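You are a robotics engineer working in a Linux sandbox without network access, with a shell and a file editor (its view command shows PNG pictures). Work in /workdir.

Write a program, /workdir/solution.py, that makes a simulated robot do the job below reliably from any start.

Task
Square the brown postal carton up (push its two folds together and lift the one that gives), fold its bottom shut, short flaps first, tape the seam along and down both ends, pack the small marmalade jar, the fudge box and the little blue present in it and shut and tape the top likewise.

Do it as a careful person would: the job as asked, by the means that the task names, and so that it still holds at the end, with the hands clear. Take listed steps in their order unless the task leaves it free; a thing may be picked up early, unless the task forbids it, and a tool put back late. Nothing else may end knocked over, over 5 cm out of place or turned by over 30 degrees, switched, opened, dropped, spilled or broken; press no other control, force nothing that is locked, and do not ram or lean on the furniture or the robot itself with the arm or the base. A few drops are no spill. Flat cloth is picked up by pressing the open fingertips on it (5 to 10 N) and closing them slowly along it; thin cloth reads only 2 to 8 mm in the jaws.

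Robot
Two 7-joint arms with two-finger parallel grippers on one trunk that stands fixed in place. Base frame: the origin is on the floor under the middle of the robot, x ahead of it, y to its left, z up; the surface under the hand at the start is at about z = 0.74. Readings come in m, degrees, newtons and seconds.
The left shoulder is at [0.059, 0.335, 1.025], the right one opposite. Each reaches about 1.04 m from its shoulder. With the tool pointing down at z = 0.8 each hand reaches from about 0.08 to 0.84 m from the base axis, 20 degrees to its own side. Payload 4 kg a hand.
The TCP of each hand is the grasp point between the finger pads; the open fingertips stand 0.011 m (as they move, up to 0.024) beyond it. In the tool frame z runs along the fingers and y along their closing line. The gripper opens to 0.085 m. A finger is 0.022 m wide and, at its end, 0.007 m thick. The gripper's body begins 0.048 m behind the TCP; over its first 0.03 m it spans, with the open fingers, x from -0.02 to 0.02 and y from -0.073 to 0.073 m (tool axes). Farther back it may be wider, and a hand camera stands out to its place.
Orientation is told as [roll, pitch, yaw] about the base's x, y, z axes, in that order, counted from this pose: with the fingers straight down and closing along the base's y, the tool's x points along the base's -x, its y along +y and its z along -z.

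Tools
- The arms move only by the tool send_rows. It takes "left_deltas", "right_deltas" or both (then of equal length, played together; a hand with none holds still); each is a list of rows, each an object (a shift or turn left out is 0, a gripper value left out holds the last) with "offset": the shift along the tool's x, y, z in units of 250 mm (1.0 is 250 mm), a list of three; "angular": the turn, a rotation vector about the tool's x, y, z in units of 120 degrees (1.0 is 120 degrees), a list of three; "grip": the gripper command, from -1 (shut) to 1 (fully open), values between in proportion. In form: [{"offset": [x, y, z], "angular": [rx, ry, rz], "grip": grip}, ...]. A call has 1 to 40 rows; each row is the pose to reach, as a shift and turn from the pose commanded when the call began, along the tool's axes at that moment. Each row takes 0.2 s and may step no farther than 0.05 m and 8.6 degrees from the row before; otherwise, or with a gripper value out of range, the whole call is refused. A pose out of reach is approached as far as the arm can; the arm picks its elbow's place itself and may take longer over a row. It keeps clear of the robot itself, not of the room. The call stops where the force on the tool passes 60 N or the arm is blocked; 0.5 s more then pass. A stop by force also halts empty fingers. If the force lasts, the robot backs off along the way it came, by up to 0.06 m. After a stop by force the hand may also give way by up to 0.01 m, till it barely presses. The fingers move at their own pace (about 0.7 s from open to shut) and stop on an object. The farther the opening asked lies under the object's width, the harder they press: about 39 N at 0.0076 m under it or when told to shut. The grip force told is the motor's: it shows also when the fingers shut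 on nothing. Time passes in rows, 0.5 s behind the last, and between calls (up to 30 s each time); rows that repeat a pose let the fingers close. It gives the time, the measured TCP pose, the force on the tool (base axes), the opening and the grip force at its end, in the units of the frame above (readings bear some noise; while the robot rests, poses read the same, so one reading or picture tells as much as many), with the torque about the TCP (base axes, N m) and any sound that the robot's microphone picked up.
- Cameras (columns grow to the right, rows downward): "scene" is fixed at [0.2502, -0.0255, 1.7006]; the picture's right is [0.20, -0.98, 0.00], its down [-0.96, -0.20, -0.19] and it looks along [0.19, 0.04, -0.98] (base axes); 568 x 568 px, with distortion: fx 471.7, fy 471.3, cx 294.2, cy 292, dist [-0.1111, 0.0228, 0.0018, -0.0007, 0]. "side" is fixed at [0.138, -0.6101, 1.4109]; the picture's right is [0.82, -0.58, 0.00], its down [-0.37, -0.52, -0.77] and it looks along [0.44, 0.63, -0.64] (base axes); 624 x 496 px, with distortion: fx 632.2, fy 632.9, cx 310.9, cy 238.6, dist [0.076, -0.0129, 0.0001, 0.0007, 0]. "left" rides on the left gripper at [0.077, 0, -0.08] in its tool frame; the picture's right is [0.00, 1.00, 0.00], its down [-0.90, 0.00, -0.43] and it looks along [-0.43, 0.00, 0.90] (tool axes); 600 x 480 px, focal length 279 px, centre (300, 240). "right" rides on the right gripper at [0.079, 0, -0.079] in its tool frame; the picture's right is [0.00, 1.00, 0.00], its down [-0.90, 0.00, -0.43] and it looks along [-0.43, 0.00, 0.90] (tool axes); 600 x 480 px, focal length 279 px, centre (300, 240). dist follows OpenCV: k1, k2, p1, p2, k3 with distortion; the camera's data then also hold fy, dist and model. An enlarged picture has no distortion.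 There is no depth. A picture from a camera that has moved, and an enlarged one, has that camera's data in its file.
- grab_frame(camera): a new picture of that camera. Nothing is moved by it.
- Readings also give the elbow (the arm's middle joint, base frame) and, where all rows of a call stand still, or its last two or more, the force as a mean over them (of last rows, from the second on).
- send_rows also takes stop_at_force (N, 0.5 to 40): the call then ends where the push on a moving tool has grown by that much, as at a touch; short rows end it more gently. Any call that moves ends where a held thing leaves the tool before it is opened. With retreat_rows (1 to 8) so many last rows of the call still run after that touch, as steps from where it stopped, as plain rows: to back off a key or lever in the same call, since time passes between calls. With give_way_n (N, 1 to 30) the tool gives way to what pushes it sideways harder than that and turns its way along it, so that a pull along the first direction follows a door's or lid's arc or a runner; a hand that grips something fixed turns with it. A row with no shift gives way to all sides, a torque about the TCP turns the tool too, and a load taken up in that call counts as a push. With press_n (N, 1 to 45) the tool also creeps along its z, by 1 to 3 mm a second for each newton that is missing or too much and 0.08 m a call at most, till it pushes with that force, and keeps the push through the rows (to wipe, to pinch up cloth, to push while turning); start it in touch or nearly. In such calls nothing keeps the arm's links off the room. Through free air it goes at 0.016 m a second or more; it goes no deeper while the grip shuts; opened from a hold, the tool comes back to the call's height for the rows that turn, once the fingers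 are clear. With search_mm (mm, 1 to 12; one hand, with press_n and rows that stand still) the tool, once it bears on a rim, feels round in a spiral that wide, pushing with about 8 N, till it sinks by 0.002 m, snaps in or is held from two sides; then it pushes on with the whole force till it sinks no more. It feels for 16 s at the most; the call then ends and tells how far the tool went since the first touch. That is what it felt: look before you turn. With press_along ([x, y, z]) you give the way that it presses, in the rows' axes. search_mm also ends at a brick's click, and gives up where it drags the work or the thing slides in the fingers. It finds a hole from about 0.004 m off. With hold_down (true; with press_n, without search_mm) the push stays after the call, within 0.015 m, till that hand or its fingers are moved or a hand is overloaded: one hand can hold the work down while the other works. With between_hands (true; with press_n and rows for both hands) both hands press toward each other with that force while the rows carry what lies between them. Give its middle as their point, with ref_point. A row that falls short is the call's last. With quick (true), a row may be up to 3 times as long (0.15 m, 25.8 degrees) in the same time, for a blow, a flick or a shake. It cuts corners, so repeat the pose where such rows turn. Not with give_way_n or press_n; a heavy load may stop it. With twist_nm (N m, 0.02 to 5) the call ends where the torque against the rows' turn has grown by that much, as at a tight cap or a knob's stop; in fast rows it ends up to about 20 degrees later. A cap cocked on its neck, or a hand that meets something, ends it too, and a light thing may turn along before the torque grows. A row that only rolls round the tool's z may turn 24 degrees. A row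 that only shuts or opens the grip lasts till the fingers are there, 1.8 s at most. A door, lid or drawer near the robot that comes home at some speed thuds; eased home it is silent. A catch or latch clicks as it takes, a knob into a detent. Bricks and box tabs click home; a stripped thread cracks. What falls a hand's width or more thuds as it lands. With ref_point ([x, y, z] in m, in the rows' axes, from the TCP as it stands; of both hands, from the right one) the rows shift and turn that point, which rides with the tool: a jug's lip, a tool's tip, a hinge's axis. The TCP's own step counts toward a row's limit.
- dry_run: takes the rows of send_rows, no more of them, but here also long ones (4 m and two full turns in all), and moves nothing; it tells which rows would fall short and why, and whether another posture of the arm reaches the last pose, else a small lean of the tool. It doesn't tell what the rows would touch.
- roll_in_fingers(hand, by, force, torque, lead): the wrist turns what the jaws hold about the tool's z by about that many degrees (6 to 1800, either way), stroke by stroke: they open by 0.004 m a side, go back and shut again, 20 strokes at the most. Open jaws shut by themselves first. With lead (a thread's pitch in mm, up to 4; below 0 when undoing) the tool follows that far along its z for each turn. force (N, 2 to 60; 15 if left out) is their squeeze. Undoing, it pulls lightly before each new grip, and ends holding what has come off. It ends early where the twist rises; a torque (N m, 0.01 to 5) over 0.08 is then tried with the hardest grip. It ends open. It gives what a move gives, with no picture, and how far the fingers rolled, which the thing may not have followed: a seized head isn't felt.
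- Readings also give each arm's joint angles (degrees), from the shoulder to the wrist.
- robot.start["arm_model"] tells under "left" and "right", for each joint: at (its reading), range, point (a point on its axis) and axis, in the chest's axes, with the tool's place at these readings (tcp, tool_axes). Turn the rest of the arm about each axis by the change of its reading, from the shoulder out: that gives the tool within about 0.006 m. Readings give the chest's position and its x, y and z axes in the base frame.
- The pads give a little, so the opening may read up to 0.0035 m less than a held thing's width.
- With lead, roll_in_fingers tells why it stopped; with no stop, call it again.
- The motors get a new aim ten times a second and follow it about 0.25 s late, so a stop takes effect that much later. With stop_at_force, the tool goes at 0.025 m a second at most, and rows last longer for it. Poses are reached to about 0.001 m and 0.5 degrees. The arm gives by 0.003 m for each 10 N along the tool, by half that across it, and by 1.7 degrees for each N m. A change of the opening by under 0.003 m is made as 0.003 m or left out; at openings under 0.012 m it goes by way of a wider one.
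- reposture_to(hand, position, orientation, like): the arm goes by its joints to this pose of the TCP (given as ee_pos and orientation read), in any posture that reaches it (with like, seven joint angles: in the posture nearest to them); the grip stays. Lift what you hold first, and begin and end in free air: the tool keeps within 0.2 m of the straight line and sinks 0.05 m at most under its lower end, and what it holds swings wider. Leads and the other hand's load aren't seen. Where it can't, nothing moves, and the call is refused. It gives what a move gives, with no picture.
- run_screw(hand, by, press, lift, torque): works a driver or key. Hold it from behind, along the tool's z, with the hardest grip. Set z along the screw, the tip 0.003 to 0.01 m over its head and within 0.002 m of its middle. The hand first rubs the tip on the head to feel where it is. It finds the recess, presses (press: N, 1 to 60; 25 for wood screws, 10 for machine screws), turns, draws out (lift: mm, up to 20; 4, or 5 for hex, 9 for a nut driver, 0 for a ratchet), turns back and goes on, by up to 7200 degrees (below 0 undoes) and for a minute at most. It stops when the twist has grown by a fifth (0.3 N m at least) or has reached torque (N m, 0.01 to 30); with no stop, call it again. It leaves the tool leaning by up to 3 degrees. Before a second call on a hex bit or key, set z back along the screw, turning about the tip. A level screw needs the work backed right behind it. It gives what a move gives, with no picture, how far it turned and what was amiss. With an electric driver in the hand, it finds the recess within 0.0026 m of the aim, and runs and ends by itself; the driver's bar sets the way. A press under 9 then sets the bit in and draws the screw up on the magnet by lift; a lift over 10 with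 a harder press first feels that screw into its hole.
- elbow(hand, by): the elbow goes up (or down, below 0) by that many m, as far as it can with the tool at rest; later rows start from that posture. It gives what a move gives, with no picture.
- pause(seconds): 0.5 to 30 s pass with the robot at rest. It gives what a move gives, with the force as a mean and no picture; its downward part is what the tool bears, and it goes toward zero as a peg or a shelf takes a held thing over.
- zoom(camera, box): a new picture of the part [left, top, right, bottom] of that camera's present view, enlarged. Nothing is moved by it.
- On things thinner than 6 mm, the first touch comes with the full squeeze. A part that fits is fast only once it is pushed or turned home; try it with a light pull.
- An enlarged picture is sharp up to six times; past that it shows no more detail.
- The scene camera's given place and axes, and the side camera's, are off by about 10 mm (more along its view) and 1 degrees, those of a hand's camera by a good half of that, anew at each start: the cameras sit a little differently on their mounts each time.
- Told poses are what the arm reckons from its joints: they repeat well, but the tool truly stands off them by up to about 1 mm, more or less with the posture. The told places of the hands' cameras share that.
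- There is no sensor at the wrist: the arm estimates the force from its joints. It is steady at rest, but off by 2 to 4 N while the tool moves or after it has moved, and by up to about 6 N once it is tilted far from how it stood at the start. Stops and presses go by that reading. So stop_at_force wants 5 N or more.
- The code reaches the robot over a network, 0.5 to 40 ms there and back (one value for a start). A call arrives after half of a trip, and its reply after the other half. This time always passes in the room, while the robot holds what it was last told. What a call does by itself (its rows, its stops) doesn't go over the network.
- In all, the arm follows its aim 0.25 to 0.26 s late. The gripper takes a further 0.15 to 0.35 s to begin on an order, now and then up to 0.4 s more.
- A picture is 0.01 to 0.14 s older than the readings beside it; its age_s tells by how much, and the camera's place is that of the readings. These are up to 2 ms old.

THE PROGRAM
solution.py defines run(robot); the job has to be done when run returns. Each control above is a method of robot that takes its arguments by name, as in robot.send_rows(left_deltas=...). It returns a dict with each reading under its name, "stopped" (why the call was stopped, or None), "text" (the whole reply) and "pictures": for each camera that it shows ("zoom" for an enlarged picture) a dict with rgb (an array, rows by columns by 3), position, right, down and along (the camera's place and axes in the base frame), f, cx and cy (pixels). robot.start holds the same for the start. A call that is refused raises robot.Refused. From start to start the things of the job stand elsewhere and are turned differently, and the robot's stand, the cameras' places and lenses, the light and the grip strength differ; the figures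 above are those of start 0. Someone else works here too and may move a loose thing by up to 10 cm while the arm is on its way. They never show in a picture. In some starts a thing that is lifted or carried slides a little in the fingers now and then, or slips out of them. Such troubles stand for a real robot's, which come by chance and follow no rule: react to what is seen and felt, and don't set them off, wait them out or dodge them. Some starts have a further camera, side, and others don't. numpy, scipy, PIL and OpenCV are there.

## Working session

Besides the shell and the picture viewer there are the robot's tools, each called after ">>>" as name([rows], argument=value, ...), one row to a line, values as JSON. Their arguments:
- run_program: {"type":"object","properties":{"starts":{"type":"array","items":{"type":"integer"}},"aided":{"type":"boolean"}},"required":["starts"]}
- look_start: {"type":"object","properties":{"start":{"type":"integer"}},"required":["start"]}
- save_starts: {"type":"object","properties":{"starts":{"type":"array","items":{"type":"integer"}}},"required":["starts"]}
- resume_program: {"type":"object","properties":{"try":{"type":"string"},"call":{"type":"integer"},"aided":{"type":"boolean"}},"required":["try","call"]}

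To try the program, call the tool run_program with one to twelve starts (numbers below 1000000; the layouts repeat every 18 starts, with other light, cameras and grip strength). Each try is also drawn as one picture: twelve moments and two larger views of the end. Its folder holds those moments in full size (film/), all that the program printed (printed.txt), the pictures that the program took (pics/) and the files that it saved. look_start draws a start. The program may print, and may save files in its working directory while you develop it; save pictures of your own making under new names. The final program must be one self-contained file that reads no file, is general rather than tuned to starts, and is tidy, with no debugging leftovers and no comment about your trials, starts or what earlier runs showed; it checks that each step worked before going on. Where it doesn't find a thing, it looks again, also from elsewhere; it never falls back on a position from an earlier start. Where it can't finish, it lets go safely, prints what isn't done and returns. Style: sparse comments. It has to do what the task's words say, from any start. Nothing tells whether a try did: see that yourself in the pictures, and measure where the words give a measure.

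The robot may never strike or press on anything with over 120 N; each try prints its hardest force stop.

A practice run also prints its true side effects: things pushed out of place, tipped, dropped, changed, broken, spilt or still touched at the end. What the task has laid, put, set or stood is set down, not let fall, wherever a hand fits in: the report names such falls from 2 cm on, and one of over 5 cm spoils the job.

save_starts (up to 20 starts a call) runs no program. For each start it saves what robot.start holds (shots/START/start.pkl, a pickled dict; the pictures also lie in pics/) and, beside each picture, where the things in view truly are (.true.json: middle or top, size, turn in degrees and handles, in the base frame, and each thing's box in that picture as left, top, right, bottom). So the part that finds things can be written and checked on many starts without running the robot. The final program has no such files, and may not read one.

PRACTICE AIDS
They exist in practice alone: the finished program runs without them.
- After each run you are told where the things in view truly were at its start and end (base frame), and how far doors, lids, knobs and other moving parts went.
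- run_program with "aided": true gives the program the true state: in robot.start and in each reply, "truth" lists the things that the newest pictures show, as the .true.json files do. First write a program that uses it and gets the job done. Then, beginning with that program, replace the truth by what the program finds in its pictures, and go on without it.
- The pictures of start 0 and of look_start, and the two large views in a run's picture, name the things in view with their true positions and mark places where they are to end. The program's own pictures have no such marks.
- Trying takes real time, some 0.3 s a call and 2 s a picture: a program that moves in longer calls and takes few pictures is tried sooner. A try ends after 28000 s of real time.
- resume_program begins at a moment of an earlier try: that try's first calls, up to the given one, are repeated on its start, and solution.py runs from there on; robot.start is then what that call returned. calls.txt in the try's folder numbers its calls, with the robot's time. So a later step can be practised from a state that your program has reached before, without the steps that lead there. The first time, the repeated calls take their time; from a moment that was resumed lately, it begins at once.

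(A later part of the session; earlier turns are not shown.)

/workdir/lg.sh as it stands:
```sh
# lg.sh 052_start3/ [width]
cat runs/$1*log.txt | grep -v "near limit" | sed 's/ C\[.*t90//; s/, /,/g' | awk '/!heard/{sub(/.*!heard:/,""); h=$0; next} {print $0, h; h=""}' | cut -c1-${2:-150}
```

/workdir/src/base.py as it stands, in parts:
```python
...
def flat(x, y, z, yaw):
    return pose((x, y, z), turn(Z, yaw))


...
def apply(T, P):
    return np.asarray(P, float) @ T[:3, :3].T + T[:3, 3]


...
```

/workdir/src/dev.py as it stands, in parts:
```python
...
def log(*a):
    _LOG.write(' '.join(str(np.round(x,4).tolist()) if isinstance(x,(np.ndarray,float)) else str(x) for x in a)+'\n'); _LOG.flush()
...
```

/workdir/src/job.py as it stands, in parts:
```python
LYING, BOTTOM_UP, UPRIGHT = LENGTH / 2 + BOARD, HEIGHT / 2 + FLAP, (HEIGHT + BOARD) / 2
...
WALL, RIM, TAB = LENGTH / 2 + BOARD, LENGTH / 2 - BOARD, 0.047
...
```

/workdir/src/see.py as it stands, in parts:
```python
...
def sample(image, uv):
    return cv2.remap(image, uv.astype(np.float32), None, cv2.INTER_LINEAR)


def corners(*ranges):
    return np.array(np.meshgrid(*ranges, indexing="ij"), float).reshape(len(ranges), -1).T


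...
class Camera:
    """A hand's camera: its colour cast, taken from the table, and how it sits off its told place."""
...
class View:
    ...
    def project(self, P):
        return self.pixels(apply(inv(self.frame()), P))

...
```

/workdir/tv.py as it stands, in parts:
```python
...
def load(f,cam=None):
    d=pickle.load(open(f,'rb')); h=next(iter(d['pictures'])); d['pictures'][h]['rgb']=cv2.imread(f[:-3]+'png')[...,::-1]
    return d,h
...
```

>>> run_program(starts=[16,19,20,21,22,23], aided=true)

```text
start 16: the program ran to its end; ended at 740 s after 309 calls; force stops 0; side effects: none; picture: runs/066_start16/film.png
truly, at the start (base frame, m): brown postal carton middle [0.469, -0.112, 0.742], turned -94.0 degrees; small marmalade jar middle [0.526, 0.227, 0.772], turned 158.0 degrees; brown postal carton inside top [0.419, -0.109, 0.818], turned -94.0 degrees; fudge box middle [0.557, 0.301, 0.76], turned 161.0 degrees; little blue present middle [0.587, 0.375, 0.762], turned 156.0 degrees; brown postal carton front top flap middle [0.563, -0.118, 0.742], turned to 0.0 degrees (shut 90.0, open 0.0); brown postal carton back top flap middle [0.553, -0.268, 0.751], turned to 0.0 degrees (shut 90.0, open 0.0); brown postal carton left top flap middle [0.561, -0.088, 0.748], turned to 0.0 degrees (shut 90.0, open 0.0); brown postal carton back wall middle [0.459, -0.261, 0.751], turned to 178.0 degrees (shut 90.0, open 0.0); brown postal carton left wall middle [0.471, -0.082, 0.748], turned to 2.0 degrees (shut 90.0, open 0.0); red present tray middle [0.557, 0.301, 0.746], turned 158.0 degrees; brown postal carton right top flap middle [0.547, -0.297, 0.744], turned to -0.0 degrees (shut 90.0, open 0.0); brown postal carton front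 bottom flap middle [0.375, -0.106, 0.742], turned to 0.0 degrees (shut 90.0, open 0.0); brown postal carton left bottom flap middle [0.381, -0.076, 0.748], turned to 0.0 degrees (shut 90.0, open 0.0); brown postal carton back bottom flap middle [0.365, -0.255, 0.751], turned to 0.0 degrees (shut 90.0, open 0.0); carton leaflet middle [0.81, -0.12, 0.873], turned -90.0 degrees
truly, at the end (base frame, m): brown postal carton middle [0.422, -0.101, 0.797], turned 13.0 degrees; small marmalade jar middle [0.434, -0.178, 0.772], turned 130.0 degrees; brown postal carton inside top [0.439, -0.176, 0.748], turned 13.0 degrees; fudge box middle [0.478, -0.123, 0.763], turned -173.0 degrees; little blue present middle [0.505, -0.2, 0.765], turned -175.0 degrees; brown postal carton back top flap middle [0.447, -0.214, 0.853], turned to 90.2 degrees (shut 90.0, open 0.0); brown postal carton front top flap middle [0.431, -0.138, 0.853], turned to 90.3 degrees (shut 90.0, open 0.0); brown postal carton left top flap middle [0.372, -0.191, 0.849], turned to 90.0 degrees (shut 90.0, open 0.0); brown postal carton right top flap middle [0.506, -0.161, 0.849], turned to 90.0 degrees (shut 90.0, open 0.0); brown postal carton back wall middle [0.455, -0.251, 0.797], turned to 89.8 degrees (shut 90.0, open 0.0); red tape gun middle [0.469, -0.46, 0.769], turned 1.0 degrees; brown postal carton left wall middle [0.335, -0.199, 0.797], turned to 90.2 degrees (shut 90.0, open 0.0); brown postal carton right wall middle [0.543, -0.153, 0.797], turned to 90.2 degrees (shut 90.0, open 0.0); brown postal carton back bottom flap middle [0.447, -0.214, 0.742], turned to 90.0 degrees (shut 90.0, open 0.0); brown postal carton front bottom flap middle [0.431, -0.138, 0.742], turned to 90.0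 degrees (shut 90.0, open 0.0); brown postal carton left bottom flap middle [0.372, -0.191, 0.745], turned to 89.7 degrees (shut 90.0, open 0.0)
truly, parts that move: brown postal carton front top flap turns from 90 (shut) to 0 (open) degrees: 0 at the start, -1.4 to 90.3 on the way, 90.3 at the end; brown postal carton back top flap turns from 90 (shut) to 0 (open) degrees: 0 at the start, -0.2 to 90.3 on the way, 90.2 at the end; brown postal carton left top flap turns from 90 (shut) to 0 (open) degrees: 0 at the start, 0 to 138.4 on the way, 90 at the end; brown postal carton back wall turns from 90 (shut) to 0 (open) degrees: 178 at the start, 47 to 178 on the way, 89.8 at the end; brown postal carton left wall turns from 90 (shut) to 0 (open) degrees: 2 at the start, 2 to 132.9 on the way, 90.2 at the end; brown postal carton right top flap turns from 90 (shut) to 0 (open) degrees: -0 at the start, -0 to 142.3 on the way, 90 at the end; brown postal carton front bottom flap turns from 90 (shut) to 0 (open) degrees: 0 at the start, 0 to 90.3 on the way, 90 at the end; brown postal carton left bottom flap turns from 90 (shut) to 0 (open) degrees: 0 at the start, 0 to 140.1 on the way, 89.7 at the end
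The carton is packed, and taped shut at the bottom and the top.

start 19: the program ran to its end; ended at 868 s after 364 calls; force stops 0; side effects: parcel back bottom is still touched; parcel front bottom is still touched; picture: runs/066_start19/film.png
truly, at the start (base frame, m): brown postal carton middle [0.425, -0.195, 0.742], turned -92.0 degrees; small marmalade jar middle [0.585, 0.222, 0.772], turned -20.0 degrees; brown postal carton inside top [0.375, -0.194, 0.818], turned -92.0 degrees; fudge box middle [0.558, 0.146, 0.76], turned -17.0 degrees; little blue present middle [0.531, 0.071, 0.762], turned -22.0 degrees; red present tray middle [0.558, 0.146, 0.746], turned -20.0 degrees; brown postal carton back wall middle [0.421, -0.345, 0.751], turned to 178.0 degrees (shut 90.0, open 0.0); brown postal carton back top flap middle [0.515, -0.348, 0.751], turned to 0.0 degrees (shut 90.0, open 0.0); brown postal carton back bottom flap middle [0.327, -0.343, 0.751], turned to 0.0 degrees (shut 90.0, open 0.0); brown postal carton left wall middle [0.426, -0.165, 0.748], turned to 2.0 degrees (shut 90.0, open 0.0); brown postal carton front top flap middle [0.519, -0.198, 0.742], turned to 0.0 degrees (shut 90.0, open 0.0); brown postal carton left top flap middle [0.516, -0.168, 0.748], turned to 0.0 degrees (shut 90.0, open 0.0); brown postal carton front bottom flap middle [0.331, -0.193, 0.742], turned to 0.0 degrees (shut 90.0, open 0.0); brown postal carton left bottom flap middle [0.336, -0.163, 0.748], turned to 0.0 degrees (shut 90.0, open 0.0); red tape gun middle [0.498, -0.543, 0.769], turned -13.0 degrees
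truly, at the end (base frame, m): brown postal carton middle [0.228, -0.116, 0.797], turned -6.0 degrees; small marmalade jar middle [0.214, -0.193, 0.772], turned -69.0 degrees; brown postal carton inside top [0.22, -0.193, 0.748], turned -6.0 degrees; fudge box middle [0.275, -0.154, 0.763], turned -11.0 degrees; little blue present middle [0.274, -0.233, 0.765], turned -17.0 degrees; brown postal carton right top flap middle [0.288, -0.199, 0.849], turned to 89.8 degrees (shut 90.0, open 0.0); brown postal carton back top flap middle [0.215, -0.231, 0.853], turned to 90.0 degrees (shut 90.0, open 0.0); brown postal carton right wall middle [0.326, -0.204, 0.798], turned to 90.4 degrees (shut 90.0, open 0.0); red tape gun middle [0.498, -0.537, 0.769], turned -10.0 degrees; red present tray middle [0.558, 0.146, 0.746], turned -20.0 degrees; brown postal carton front top flap middle [0.224, -0.154, 0.853], turned to 90.1 degrees (shut 90.0, open 0.0); brown postal carton back wall middle [0.211, -0.269, 0.798], turned to 89.6 degrees (shut 90.0, open 0.0); brown postal carton left top flap middle [0.151, -0.186, 0.849], turned to 89.8 degrees (shut 90.0, open 0.0); brown postal carton back bottom flap middle [0.215, -0.231, 0.742], turned to 89.9 degrees (shut 90.0, open 0.0); brown postal carton front bottom flap middle [0.224, -0.154, 0.742], turned to 89.9 degrees (shut 90.0, open 0.0)
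truly, parts that move: brown postal carton back wall turns from 90 (shut) to 0 (open) degrees: 178 at the start, 46.8 to 178 on the way, 89.6 at the end; brown postal carton back top flap turns from 90 (shut) to 0 (open) degrees: 0 at the start, 0 to 90.3 on the way, 90 at the end; brown postal carton back bottom flap turns from 90 (shut) to 0 (open) degrees: 0 at the start, 0 to 90.3 on the way, 89.9 at the end; brown postal carton left wall turns from 90 (shut) to 0 (open) degrees: 2 at the start, 2 to 133.2 on the way, 90.4 at the end; brown postal carton front top flap turns from 90 (shut) to 0 (open) degrees: 0 at the start, -1.1 to 90.3 on the way, 90.1 at the end; brown postal carton left top flap turns from 90 (shut) to 0 (open) degrees: 0 at the start, 0 to 141.8 on the way, 89.8 at the end; brown postal carton front bottom flap turns from 90 (shut) to 0 (open) degrees: 0 at the start, 0 to 90.3 on the way, 89.9 at the end; brown postal carton left bottom flap turns from 90 (shut) to 0 (open) degrees: 0 at the start, 0 to 140.2 on the way, 89.7 at the end
Stopped: the tape was not cut. Not done: tape the top.

start 20: the program ran to its end; ended at 771 s after 316 calls; force stops 0; side effects: none; picture: runs/066_start20/film.png
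truly, at the start (base frame, m): brown postal carton middle [0.416, -0.205, 0.742], turned -69.0 degrees; small marmalade jar middle [0.43, 0.034, 0.772], turned -167.0 degrees; brown postal carton inside top [0.37, -0.223, 0.818], turned -69.0 degrees; fudge box middle [0.413, 0.112, 0.76], turned -164.0 degrees; little blue present middle [0.395, 0.19, 0.762], turned -169.0 degrees; brown postal carton back wall middle [0.471, -0.344, 0.751], turned to 178.0 degrees (shut 90.0, open 0.0); brown postal carton back bottom flap middle [0.383, -0.378, 0.751], turned to 0.0 degrees (shut 90.0, open 0.0); brown postal carton back top flap middle [0.558, -0.31, 0.751], turned to 0.0 degrees (shut 90.0, open 0.0); red tape gun middle [0.451, -0.606, 0.769], turned -10.0 degrees; carton leaflet middle [0.72, -0.241, 0.873], turned -72.0 degrees; red present tray middle [0.413, 0.112, 0.746], turned -167.0 degrees; brown postal carton front bottom flap middle [0.329, -0.239, 0.742], turned to 0.0 degrees (shut 90.0, open 0.0); brown postal carton front top flap middle [0.503, -0.17, 0.742], turned to 0.0 degrees (shut 90.0, open 0.0); brown postal carton left wall middle [0.405, -0.177, 0.748], turned to 2.0 degrees (shut 90.0, open 0.0); brown postal carton left bottom flap middle [0.321, -0.209, 0.748], turned to 0.0 degrees (shut 90.0, open 0.0); brown postal carton left top flap middle [0.489, -0.144, 0.748], turned to 0.0 degrees (shut 90.0, open 0.0)
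truly, at the end (base frame, m): brown postal carton middle [0.422, -0.101, 0.797], turned 12.0 degrees; small marmalade jar middle [0.429, -0.177, 0.774], turned 164.0 degrees; brown postal carton inside top [0.438, -0.176, 0.748], turned 12.0 degrees; fudge box middle [0.478, -0.121, 0.763], turned 8.0 degrees; little blue present middle [0.5, -0.199, 0.765], turned 3.0 degrees; brown postal carton back top flap middle [0.446, -0.214, 0.853], turned to 90.2 degrees (shut 90.0, open 0.0); brown postal carton front top flap middle [0.43, -0.138, 0.853], turned to 90.3 degrees (shut 90.0, open 0.0); brown postal carton left top flap middle [0.371, -0.19, 0.849], turned to 90.0 degrees (shut 90.0, open 0.0); brown postal carton right top flap middle [0.505, -0.161, 0.849], turned to 90.0 degrees (shut 90.0, open 0.0); brown postal carton back wall middle [0.454, -0.251, 0.797], turned to 90.0 degrees (shut 90.0, open 0.0); red present tray middle [0.413, 0.112, 0.746], turned -167.0 degrees; brown postal carton left wall middle [0.334, -0.198, 0.797], turned to 90.0 degrees (shut 90.0, open 0.0); brown postal carton right wall middle [0.542, -0.153, 0.797], turned to 90.0 degrees (shut 90.0, open 0.0); brown postal carton back bottom flap middle [0.446, -0.214, 0.742], turned to 90.0 degrees (shut 90.0, open 0.0); brown postal carton front bottom flap middle [0.43, -0.138, 0.742], turned to 90.0 degrees (shut 90.0, open 0.0); red tape gun middle [0.453, -0.603, 0.769], turned -8.0 degrees
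truly, parts that move: brown postal carton back wall turns from 90 (shut) to 0 (open) degrees: 178 at the start, 46.9 to 178 on the way, 90 at the end; brown postal carton back bottom flap turns from 90 (shut) to 0 (open) degrees: 0 at the start, 0 to 90.3 on the way, 90 at the end; brown postal carton back top flap turns from 90 (shut) to 0 (open) degrees: 0 at the start, 0 to 90.3 on the way, 90.2 at the end; brown postal carton front bottom flap turns from 90 (shut) to 0 (open) degrees: 0 at the start, 0 to 90.3 on the way, 90 at the end; brown postal carton front top flap turns from 90 (shut) to 0 (open) degrees: 0 at the start, -1.5 to 90.3 on the way, 90.3 at the end; brown postal carton left wall turns from 90 (shut) to 0 (open) degrees: 2 at the start, 2 to 133.1 on the way, 90 at the end; brown postal carton left bottom flap turns from 90 (shut) to 0 (open) degrees: 0 at the start, 0 to 140.9 on the way, 89.7 at the end; brown postal carton left top flap turns from 90 (shut) to 0 (open) degrees: 0 at the start, 0 to 141.4 on the way, 90 at the end
The carton is packed, and taped shut at the bottom and the top.

start 21: the program ran to its end; ended at 764 s after 313 calls; force stops 0; side effects: none; picture: runs/066_start21/film.png
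truly, at the start (base frame, m): brown postal carton middle [0.384, -0.184, 0.742], turned -104.0 degrees; small marmalade jar middle [0.332, 0.063, 0.772], turned 122.0 degrees; brown postal carton inside top [0.335, -0.172, 0.818], turned -104.0 degrees; fudge box middle [0.4, 0.105, 0.76], turned 125.0 degrees; little blue present middle [0.467, 0.148, 0.762], turned 120.0 degrees; brown postal carton back top flap middle [0.439, -0.352, 0.751], turned to 0.0 degrees (shut 90.0, open 0.0); brown postal carton front top flap middle [0.475, -0.207, 0.742], turned to 0.0 degrees (shut 90.0, open 0.0); brown postal carton left top flap middle [0.478, -0.177, 0.748], turned to 0.0 degrees (shut 90.0, open 0.0); brown postal carton back wall middle [0.348, -0.33, 0.751], turned to 178.0 degrees (shut 90.0, open 0.0); brown postal carton left wall middle [0.391, -0.155, 0.748], turned to 2.0 degrees (shut 90.0, open 0.0); carton leaflet middle [0.729, -0.222, 0.873], turned -102.0 degrees; red present tray middle [0.4, 0.105, 0.746], turned 122.0 degrees; brown postal carton left bottom flap middle [0.304, -0.133, 0.748], turned to 0.0 degrees (shut 90.0, open 0.0); brown postal carton back bottom flap middle [0.257, -0.307, 0.751], turned to 0.0 degrees (shut 90.0, open 0.0); brown postal carton front bottom flap middle [0.292, -0.162, 0.742], turned to 0.0 degrees (shut 90.0, open 0.0)
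truly, at the end (base frame, m): brown postal carton middle [0.421, -0.101, 0.797], turned 12.0 degrees; small marmalade jar middle [0.432, -0.177, 0.772], turned -86.0 degrees; brown postal carton inside top [0.438, -0.175, 0.748], turned 12.0 degrees; fudge box middle [0.476, -0.122, 0.763], turned -172.0 degrees; little blue present middle [0.502, -0.2, 0.765], turned 2.0 degrees; brown postal carton back top flap middle [0.446, -0.213, 0.853], turned to 90.3 degrees (shut 90.0, open 0.0); brown postal carton front top flap middle [0.43, -0.138, 0.853], turned to 90.3 degrees (shut 90.0, open 0.0); brown postal carton left top flap middle [0.371, -0.191, 0.849], turned to 90.0 degrees (shut 90.0, open 0.0); brown postal carton right top flap middle [0.505, -0.161, 0.849], turned to 90.0 degrees (shut 90.0, open 0.0); brown postal carton back wall middle [0.454, -0.251, 0.797], turned to 89.9 degrees (shut 90.0, open 0.0); red present tray middle [0.4, 0.105, 0.746], turned 122.0 degrees; brown postal carton left wall middle [0.333, -0.199, 0.797], turned to 90.1 degrees (shut 90.0, open 0.0); brown postal carton right wall middle [0.542, -0.153, 0.797], turned to 90.1 degrees (shut 90.0, open 0.0); brown postal carton back bottom flap middle [0.446, -0.213, 0.742], turned to 90.0 degrees (shut 90.0, open 0.0); brown postal carton front bottom flap middle [0.43, -0.138, 0.742], turned to 90.0 degrees (shut 90.0, open 0.0); brown postal carton left bottom flap middle [0.371, -0.191, 0.745], turned to 89.7 degrees (shut 90.0, open 0.0)
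truly, parts that move: brown postal carton back top flap turns from 90 (shut) to 0 (open) degrees: 0 at the start, 0 to 90.3 on the way, 90.3 at the end; brown postal carton front top flap turns from 90 (shut) to 0 (open) degrees: 0 at the start, -1.2 to 90.3 on the way, 90.3 at the end; brown postal carton left top flap turns from 90 (shut) to 0 (open) degrees: 0 at the start, 0 to 139 on the way, 90 at the end; brown postal carton back wall turns from 90 (shut) to 0 (open) degrees: 178 at the start, 46.9 to 178 on the way, 89.9 at the end; brown postal carton left wall turns from 90 (shut) to 0 (open) degrees: 2 at the start, 2 to 133.1 on the way, 90.1 at the end; brown postal carton left bottom flap turns from 90 (shut) to 0 (open) degrees: 0 at the start, 0 to 140.9 on the way, 89.7 at the end; brown postal carton back bottom flap turns from 90 (shut) to 0 (open) degrees: 0 at the start, 0 to 90.3 on the way, 90 at the end; brown postal carton front bottom flap turns from 90 (shut) to 0 (open) degrees: 0 at the start, 0 to 90.3 on the way, 90 at the end
The carton is packed, and taped shut at the bottom and the top.

start 22: the program ran to its end; ended at 709 s after 294 calls; force stops 0; side effects: none; picture: runs/066_start22/film.png
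truly, at the start (base frame, m): brown postal carton middle [0.459, -0.113, 0.742], turned -82.0 degrees; small marmalade jar middle [0.483, 0.105, 0.772], turned 152.0 degrees; brown postal carton inside top [0.41, -0.119, 0.818], turned -82.0 degrees; fudge box middle [0.52, 0.176, 0.76], turned 155.0 degrees; little blue present middle [0.558, 0.247, 0.762], turned 150.0 degrees; brown postal carton back wall middle [0.479, -0.261, 0.751], turned to 178.0 degrees (shut 90.0, open 0.0); red present tray middle [0.52, 0.176, 0.746], turned 152.0 degrees; brown postal carton back top flap middle [0.572, -0.249, 0.751], turned to 0.0 degrees (shut 90.0, open 0.0); brown postal carton front top flap middle [0.552, -0.1, 0.742], turned to 0.0 degrees (shut 90.0, open 0.0); brown postal carton left wall middle [0.455, -0.083, 0.748], turned to 2.0 degrees (shut 90.0, open 0.0); brown postal carton back bottom flap middle [0.386, -0.274, 0.751], turned to 0.0 degrees (shut 90.0, open 0.0); brown postal carton left top flap middle [0.544, -0.071, 0.748], turned to 0.0 degrees (shut 90.0, open 0.0); brown postal carton front bottom flap middle [0.366, -0.125, 0.742], turned to 0.0 degrees (shut 90.0, open 0.0); brown postal carton left bottom flap middle [0.366, -0.095, 0.748], turned to 0.0 degrees (shut 90.0, open 0.0); carton leaflet middle [0.778, -0.097, 0.873], turned -90.0 degrees; red tape gun middle [0.437, -0.584, 0.769], turned 0.0 degrees
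truly, at the end (base frame, m): brown postal carton middle [0.421, -0.1, 0.797], turned 12.0 degrees; small marmalade jar middle [0.427, -0.177, 0.774], turned 122.0 degrees; brown postal carton inside top [0.437, -0.175, 0.748], turned 12.0 degrees; fudge box middle [0.475, -0.122, 0.763], turned -172.0 degrees; little blue present middle [0.498, -0.197, 0.765], turned -178.0 degrees; brown postal carton back top flap middle [0.444, -0.213, 0.853], turned to 90.2 degrees (shut 90.0, open 0.0); brown postal carton front top flap middle [0.429, -0.138, 0.853], turned to 90.3 degrees (shut 90.0, open 0.0); brown postal carton left top flap middle [0.369, -0.19, 0.849], turned to 90.0 degrees (shut 90.0, open 0.0); brown postal carton right top flap middle [0.503, -0.161, 0.849], turned to 90.0 degrees (shut 90.0, open 0.0); brown postal carton back wall middle [0.452, -0.251, 0.797], turned to 89.7 degrees (shut 90.0, open 0.0); brown postal carton left wall middle [0.332, -0.198, 0.797], turned to 90.3 degrees (shut 90.0, open 0.0); brown postal carton right wall middle [0.541, -0.153, 0.797], turned to 90.3 degrees (shut 90.0, open 0.0); red tape gun middle [0.437, -0.583, 0.769], turned 1.0 degrees; red present tray middle [0.52, 0.176, 0.746], turned 152.0 degrees; brown postal carton back bottom flap middle [0.444, -0.213, 0.742], turned to 90.0 degrees (shut 90.0, open 0.0); brown postal carton front bottom flap middle [0.429, -0.138, 0.742], turned to 90.0 degrees (shut 90.0, open 0.0)
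truly, parts that move: brown postal carton back wall turns from 90 (shut) to 0 (open) degrees: 178 at the start, 46.9 to 178 on the way, 89.7 at the end; brown postal carton back top flap turns from 90 (shut) to 0 (open) degrees: 0 at the start, 0 to 90.3 on the way, 90.2 at the end; brown postal carton front top flap turns from 90 (shut) to 0 (open) degrees: 0 at the start, -1.4 to 90.3 on the way, 90.3 at the end; brown postal carton left wall turns from 90 (shut) to 0 (open) degrees: 2 at the start, 2 to 133.1 on the way, 90.3 at the end; brown postal carton back bottom flap turns from 90 (shut) to 0 (open) degrees: 0 at the start, 0 to 90.3 on the way, 90 at the end; brown postal carton left top flap turns from 90 (shut) to 0 (open) degrees: 0 at the start, 0 to 139.9 on the way, 90 at the end; brown postal carton front bottom flap turns from 90 (shut) to 0 (open) degrees: 0 at the start, 0 to 90.3 on the way, 90 at the end; brown postal carton left bottom flap turns from 90 (shut) to 0 (open) degrees: 0 at the start, 0 to 140.6 on the way, 89.7 at the end
The carton is packed, and taped shut at the bottom and the top.

start 23: the program ran to its end; ended at 703 s after 292 calls; force stops 0; side effects: none; picture: runs/066_start23/film.png
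truly, at the start (base frame, m): brown postal carton middle [0.517, -0.19, 0.742], turned -88.0 degrees; small marmalade jar middle [0.444, 0.112, 0.772], turned 111.0 degrees; brown postal carton inside top [0.468, -0.192, 0.818], turned -88.0 degrees; fudge box middle [0.518, 0.141, 0.76], turned 114.0 degrees; little blue present middle [0.592, 0.17, 0.762], turned 109.0 degrees; red present tray middle [0.518, 0.141, 0.746], turned 111.0 degrees; brown postal carton back wall middle [0.524, -0.34, 0.751], turned to 178.0 degrees (shut 90.0, open 0.0); brown postal carton back bottom flap middle [0.43, -0.344, 0.751], turned to 0.0 degrees (shut 90.0, open 0.0); brown postal carton front bottom flap middle [0.424, -0.194, 0.742], turned to 0.0 degrees (shut 90.0, open 0.0); brown postal carton left wall middle [0.516, -0.16, 0.748], turned to 2.0 degrees (shut 90.0, open 0.0); brown postal carton left bottom flap middle [0.426, -0.163, 0.748], turned to 0.0 degrees (shut 90.0, open 0.0); brown postal carton right wall middle [0.525, -0.37, 0.744], turned to 2.0 degrees (shut 90.0, open 0.0); brown postal carton right bottom flap middle [0.435, -0.373, 0.744], turned to -0.0 degrees (shut 90.0, open 0.0); brown postal carton back top flap middle [0.617, -0.336, 0.751], turned to 0.0 degrees (shut 90.0, open 0.0); brown postal carton front top flap middle [0.611, -0.186, 0.742], turned to 0.0 degrees (shut 90.0, open 0.0); brown postal carton left top flap middle [0.606, -0.156, 0.748], turned to 0.0 degrees (shut 90.0, open 0.0)
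truly, at the end (base frame, m): brown postal carton middle [0.419, -0.1, 0.797], turned 12.0 degrees; small marmalade jar middle [0.427, -0.176, 0.774], turned 81.0 degrees; brown postal carton inside top [0.436, -0.175, 0.748], turned 12.0 degrees; fudge box middle [0.475, -0.121, 0.763], turned -173.0 degrees; little blue present middle [0.499, -0.196, 0.765], turned -176.0 degrees; brown postal carton front top flap middle [0.427, -0.137, 0.853], turned to 90.3 degrees (shut 90.0, open 0.0); brown postal carton back top flap middle [0.442, -0.213, 0.853], turned to 90.2 degrees (shut 90.0, open 0.0); brown postal carton right top flap middle [0.502, -0.16, 0.849], turned to 90.0 degrees (shut 90.0, open 0.0); brown postal carton left top flap middle [0.368, -0.19, 0.849], turned to 90.0 degrees (shut 90.0, open 0.0); brown postal carton back wall middle [0.451, -0.25, 0.797], turned to 89.4 degrees (shut 90.0, open 0.0); brown postal carton right wall middle [0.539, -0.152, 0.797], turned to 90.6 degrees (shut 90.0, open 0.0); brown postal carton left wall middle [0.331, -0.198, 0.797], turned to 90.6 degrees (shut 90.0, open 0.0); red present tray middle [0.518, 0.141, 0.746], turned 111.0 degrees; brown postal carton front bottom flap middle [0.427, -0.137, 0.742], turned to 90.0 degrees (shut 90.0, open 0.0); brown postal carton back bottom flap middle [0.442, -0.213, 0.742], turned to 90.0 degrees (shut 90.0, open 0.0); brown postal carton right bottom flap middle [0.502, -0.16, 0.745], turned to 89.7 degrees (shut 90.0, open 0.0)
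truly, parts that move: brown postal carton back wall turns from 90 (shut) to 0 (open) degrees: 178 at the start, 46.6 to 178 on the way, 89.4 at the end; brown postal carton back bottom flap turns from 90 (shut) to 0 (open) degrees: 0 at the start, 0 to 90.3 on the way, 90 at the end; brown postal carton front bottom flap turns from 90 (shut) to 0 (open) degrees: 0 at the start, 0 to 90.3 on the way, 90 at the end; brown postal carton left wall turns from 90 (shut) to 0 (open) degrees: 2 at the start, 2 to 133.4 on the way, 90.6 at the end; brown postal carton left bottom flap turns from 90 (shut) to 0 (open) degrees: 0 at the start, 0 to 139.6 on the way, 89.7 at the end; brown postal carton right wall turns from 90 (shut) to 0 (open) degrees: 2 at the start, 2 to 133.4 on the way, 90.6 at the end; brown postal carton right bottom flap turns from 90 (shut) to 0 (open) degrees: -0 at the start, -0 to 144.1 on the way, 89.7 at the end; brown postal carton back top flap turns from 90 (shut) to 0 (open) degrees: 0 at the start, 0 to 90.3 on the way, 90.2 at the end
The carton is packed, and taped shut at the bottom and the top.
```

```bash
cd /workdir; grep -c SLIP runs/066*/log.txt | tr '\n' ' '; grep -c snap runs/066*/log.txt | cut -d: -f2 | tr '\n' ' '; echo; bash lg.sh 066_start19/ 170 | sed -n '/tape the top/,$p' | head -44 | cut -c1-125
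```

```text
runs/066_start16/log.txt:1 runs/066_start19/log.txt:0 runs/066_start20/log.txt:0 runs/066_start21/log.txt:0 runs/066_start22/log.txt:0 runs/066_start23/log.txt:0 2 2 2 2 3 2 
== tape the top #227 546.3 
#231 hold   FL[1,-1,8] FR[0,1,3] 
  #233 spot gun [0.473,-0.551] -11 score 0.81 ease 60 err [0.3 0.9] 1 
  #236 spot gun [0.474,-0.551] -11 score 0.43 ease 0 err [1.3 1.1] 1 
#237 grasp 0.0221 32.7  FL[1,-1,8] FR[2,-3,1] g[35,-17,4] 
hub [-0.1063,0.0608,0.0263,-0.0843,0.1125,0.0001] 1.0 
#243 [0.135,0.02,-16.0] [0.0005,-0.0002,-0.0002]  FL[1,0,8] FR[-1,-1,1] g[36,-18,4] 
#244 [0.13,-0.048,-16.0] [-0.0001,0.0001,-0.0004]  FL[1,-1,8] FR[0,0,3] g[36,-17,4] 
slid [-0.0015,0.0007,0.0012,-0.4429,0.8881,-0.5627] 1.0 
#246 [0.109,-0.047,-16.0] [0.0084,-0.0008,-0.0011]  FL[0,0,8] FR[7,2,1] g[36,-18,4] rip
#247 [0.109,-0.012,-16.0] [0.0073,-0.002,-0.0016]  FL[0,0,8] FR[4,-1,-1] g[36,-18,4] rip,rip
#248 [0.1015,0.0145,-10.0] [-0.0,-0.0005,0.0004]  FL[1,0,8] FR[1,0,0] g[36,-17,5] 
#249 [0.0935,0.0105,-6.0] [-0.0011,-0.0,0.0029]  FL[0,0,8] FR[0,2,8] g[36,-17,4] rip
#250 [0.0935,0.0085,-6.0] [-0.0019,0.0002,0.0046]  FL[1,0,8] FR[1,0,10] g[36,-18,4] 
#251 [0.02,0.0096,5.0] [-0.0011,0.0011,0.0029]  FL[1,0,8] FR[2,-2,10] g[35,-18,4] rip,rip
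#256 [-0.075,0.0081,18.0] [0.0023,0.0018,0.0041]  FL[-3,3,18] FR[2,-1,11] g[35,-17,3] rip,rip,rip
slid [0.0005,0.0004,-0.0,0.0297,0.8007,-0.5319] 1.0 
#258 [-0.0965,0.0045,40.0] [0.0028,0.0008,0.0043]  FL[-3,3,19] FR[1,0,9] g[35,-19,3] rip
#259 [-0.13,-0.014,55.0] [-0.0003,-0.0,-0.0002]  FL[-3,3,19] FR[-1,-1,2] g[34,-18,3] 
#260 [-0.109,-0.014,56.0] [-0.0082,0.003,-0.0022]  FL[0,0,16] FR[-10,-4,4] g[35,-17,2] rip
#261 [-0.109,-0.045,56.0] [-0.0076,0.0039,-0.001]  FL[-1,0,15] FR[-7,-2,2] g[35,-17,2] rip,rip
#262 [-0.116,-0.045,38.0] [-0.0028,0.0002,-0.0007]  FL[-1,1,15] FR[-4,-3,1] g[35,-17,2] snap
#263 [-0.05,0.06,5.0] [0.0005,0.0015,-0.0007]  FL[-1,0,16] FR[-1,0,0] g[35,-17,2] 
slid [-0.0002,0.001,-0.0014,0.0986,0.9429,-0.9536] 1.0 
  #272 spot gun [0.473,-0.55] -10 score 0.80 ease 60 err [0.7 0.9] 1 
  #277 fit [0.437,-0.177] [13.2,0.1,79.0] 0.99 err [-0.6  0.1] yaw 13.0 shear -0  
taped [0.7530999779701233,1.0,1.0,1.0] 
  #286 fit [0.438,-0.177] [13.2,0.1,79.3] 0.99 err [-0.5  0.2] yaw 13.0 shear -0  
#290 hold   FL[-2,1,9] FR[1,1,2] 
  #292 spot gun [0.473,-0.55] -10 score 0.80 ease 60 err [0.2 0.8] 1 
  #295 spot gun [0.475,-0.55] -10 score 0.46 ease 0 err [2.1 1.2] 1 
#296 grasp 0.0221 32.5  FL[-2,1,9] FR[2,-1,2] g[36,-18,5] 
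hub [-0.1063,0.0608,0.0258,0.1106,0.1795,0.0001] 1.0 
#302 [0.135,0.02,-16.0] [0.0006,0.0019,-0.0004]  FL[-2,1,8] FR[1,-1,0] g[112,-17,-48] 
#303 [0.13,-0.048,-16.0] [-0.0028,-0.001,0.0068]  FL[-2,1,7] FR[0,2,10] g[108,-15,-54] 
slid [0.0134,-0.004,-0.0001,-1.1497,-8.7086,-3.6208] 0.2069 
#305 [0.109,-0.047,-16.0] [-0.0008,-0.0029,0.0013]  FL[-2,1,7] FR[1,1,4] g[105,-17,-59] 
#306 [0.107,-0.047,-16.0] [0.0004,-0.0027,0.0012]  FL[-2,1,7] FR[3,2,3] g[105,-17,-59] 
#307 [0.105,-0.047,-16.0] [0.0002,-0.0023,0.0002]  FL[-2,1,7] FR[1,1,3] g[104,-18,-60] 
#308 [0.103,-0.047,-16.0] [0.0017,-0.0023,0.0004]  FL[-2,1,7] FR[2,2,4] g[104,-17,-60] 
#309 [0.103,-0.012,-16.0] [0.0011,-0.0018,-0.0006]  FL[-2,1,8] FR[1,-1,-1] g[104,-18,-60] 
#310 [0.1015,0.0145,-10.0] [0.0043,-0.0021,-0.0015]  FL[-2,1,8] FR[5,-1,0] g[107,-19,-56] 
#311 [0.0935,0.0105,-6.0] [0.0072,-0.0043,-0.0006]  FL[-2,1,8] FR[5,-1,3] g[107,-20,-56] 
#312 [0.0935,0.0085,-6.0] [0.0067,-0.0044,0.0]  FL[-2,1,8] FR[5,0,3] g[106,-21,-56] 
```

```bash
cd /workdir; cat > tt.py <<'P'
import sys,glob,pickle,re
exec(open('src/base.py').read()+open('src/see.py').read()+open('src/job.py').read())
def tape_views(run):
    L=open(f'runs/{run}/log.txt').read(); d=pickle.load(open(max(glob.glob(f'runs/{run}/state*.pkl'),key=lambda f:int(f.split('state')[1][:-4])),'rb'))[1]
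    for m in re.finditer(r'#(\d+) fit \[(\S+), (\S+)\] \[(\S+),.*\ntaped (.*)',L):
        up='tape the top' in L[:m.start()]; top=flat(float(m[2]),float(m[3]),d['table']+UPRIGHT+(UPRIGHT if up else BOTTOM_UP),float(m[4]))
        for s,f in zip((1,-1),[f for f in sorted(glob.glob(f'runs/{run}/g*left.pkl')) if int(f[-12:-9])>int(m[1])]):
            r=pickle.load(open(f,'rb')); r['pictures']['left']['rgb']=cv2.imread(f[:-3]+'png')[...,::-1]
            c=Camera.__new__(Camera); c.__dict__.update(d['cams']['left']); yield s,top,View(r,'left',c)
if __name__=='__main__':
    rows=[]
    for run in sys.argv[1:]:
        ims=[]
        for s,top,v in tape_views(run):
            P=corners([s*WALL],np.arange(-.08,.08,.001)[:160],np.arange(.02,-.09,-.001)).reshape(160,-1,3).transpose(1,0,2); uv=v.project(apply(top,P))
            im=sample(v.rgb,uv); im=(im*200/np.percentile(im[30:100,20:140],98)).clip(0,255).astype(np.uint8).copy()
            for z in (0,50): im[20+z,::4]=(0,255,0)
            ims+=[im,np.dstack([(sample(v.maps['brown'],uv)*255).astype(np.uint8)]*3)]
        rows.append(np.hstack(ims[:8]))
    cv2.imwrite('v/a.jpg',np.vstack(rows)[...,::-1])
P
python3 tt.py 066_start19 063_start14 062_start13
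```

```text
(no output)
```

View /workdir/v/a.jpg

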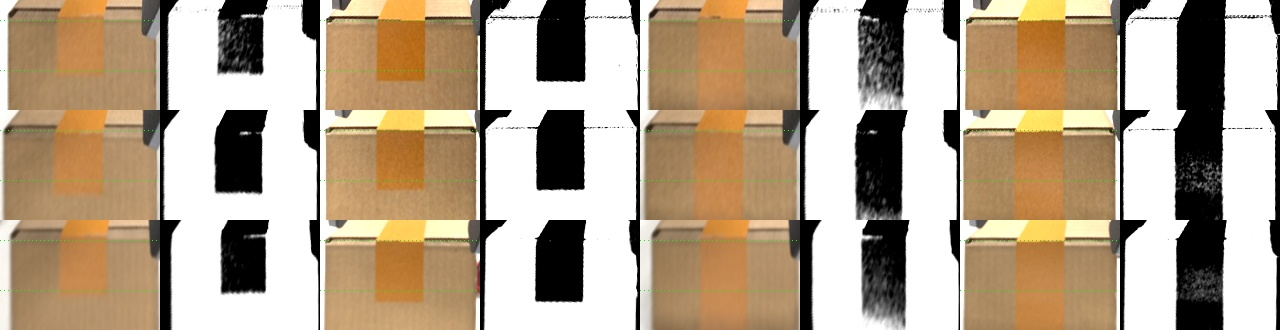

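```bash
cd /workdir && wc -l src/*.py && cat go.sh && cat final.py
```

```text
   341 src/base.py
   304 src/base_v2.py
   334 src/base_v3.py
    94 src/dev.py
   747 src/job.py
   243 src/job_v1.py
   561 src/job_v2.py
   632 src/job_v3.py
   719 src/job_v4.py
    33 src/old13.py
    35 src/old25.py
    33 src/old30.py
   293 src/see.py
   226 src/see_v3.py
   268 src/see_v4.py
     2 src/x1.py
    12 src/x2.py
  4877 total
# go.sh [state.pkl|-] [number of steps]
python3 - "$@" <<'P'
import sys,base64
a=sys.argv[1:]+['-','99'][len(sys.argv)-1:]
open('src/x1.py','w').write('STATE=%r\nUPTO=%s\n'%(base64.b64encode(open(a[0],'rb').read()) if a[0]!='-' else None,a[1]))
P
cat src/base.py src/see.py src/job.py src/dev.py src/x1.py > solution.py
import re
s=''.join(open('src/%s.py'%n).read() for n in ('base','see','job'))
s=re.sub(r'(?m)^ *(log|dbg|fitted|spotted|fell|mark)\(.*\)\n','',s)
s=s.replace('    steps = resumed(job, steps)\n','').replace('Job(Spy(robot))','Job(robot)')
compile(s,'solution.py','exec')
assert not re.search(r'(?<![\w.])(log|dbg|fitted|spotted|fell|mark|resumed|Spy|open)\(',s)
open('solution.py','w').write(s); print(len(s.splitlines()),'lines, longest',max(map(len,s.splitlines())))
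```

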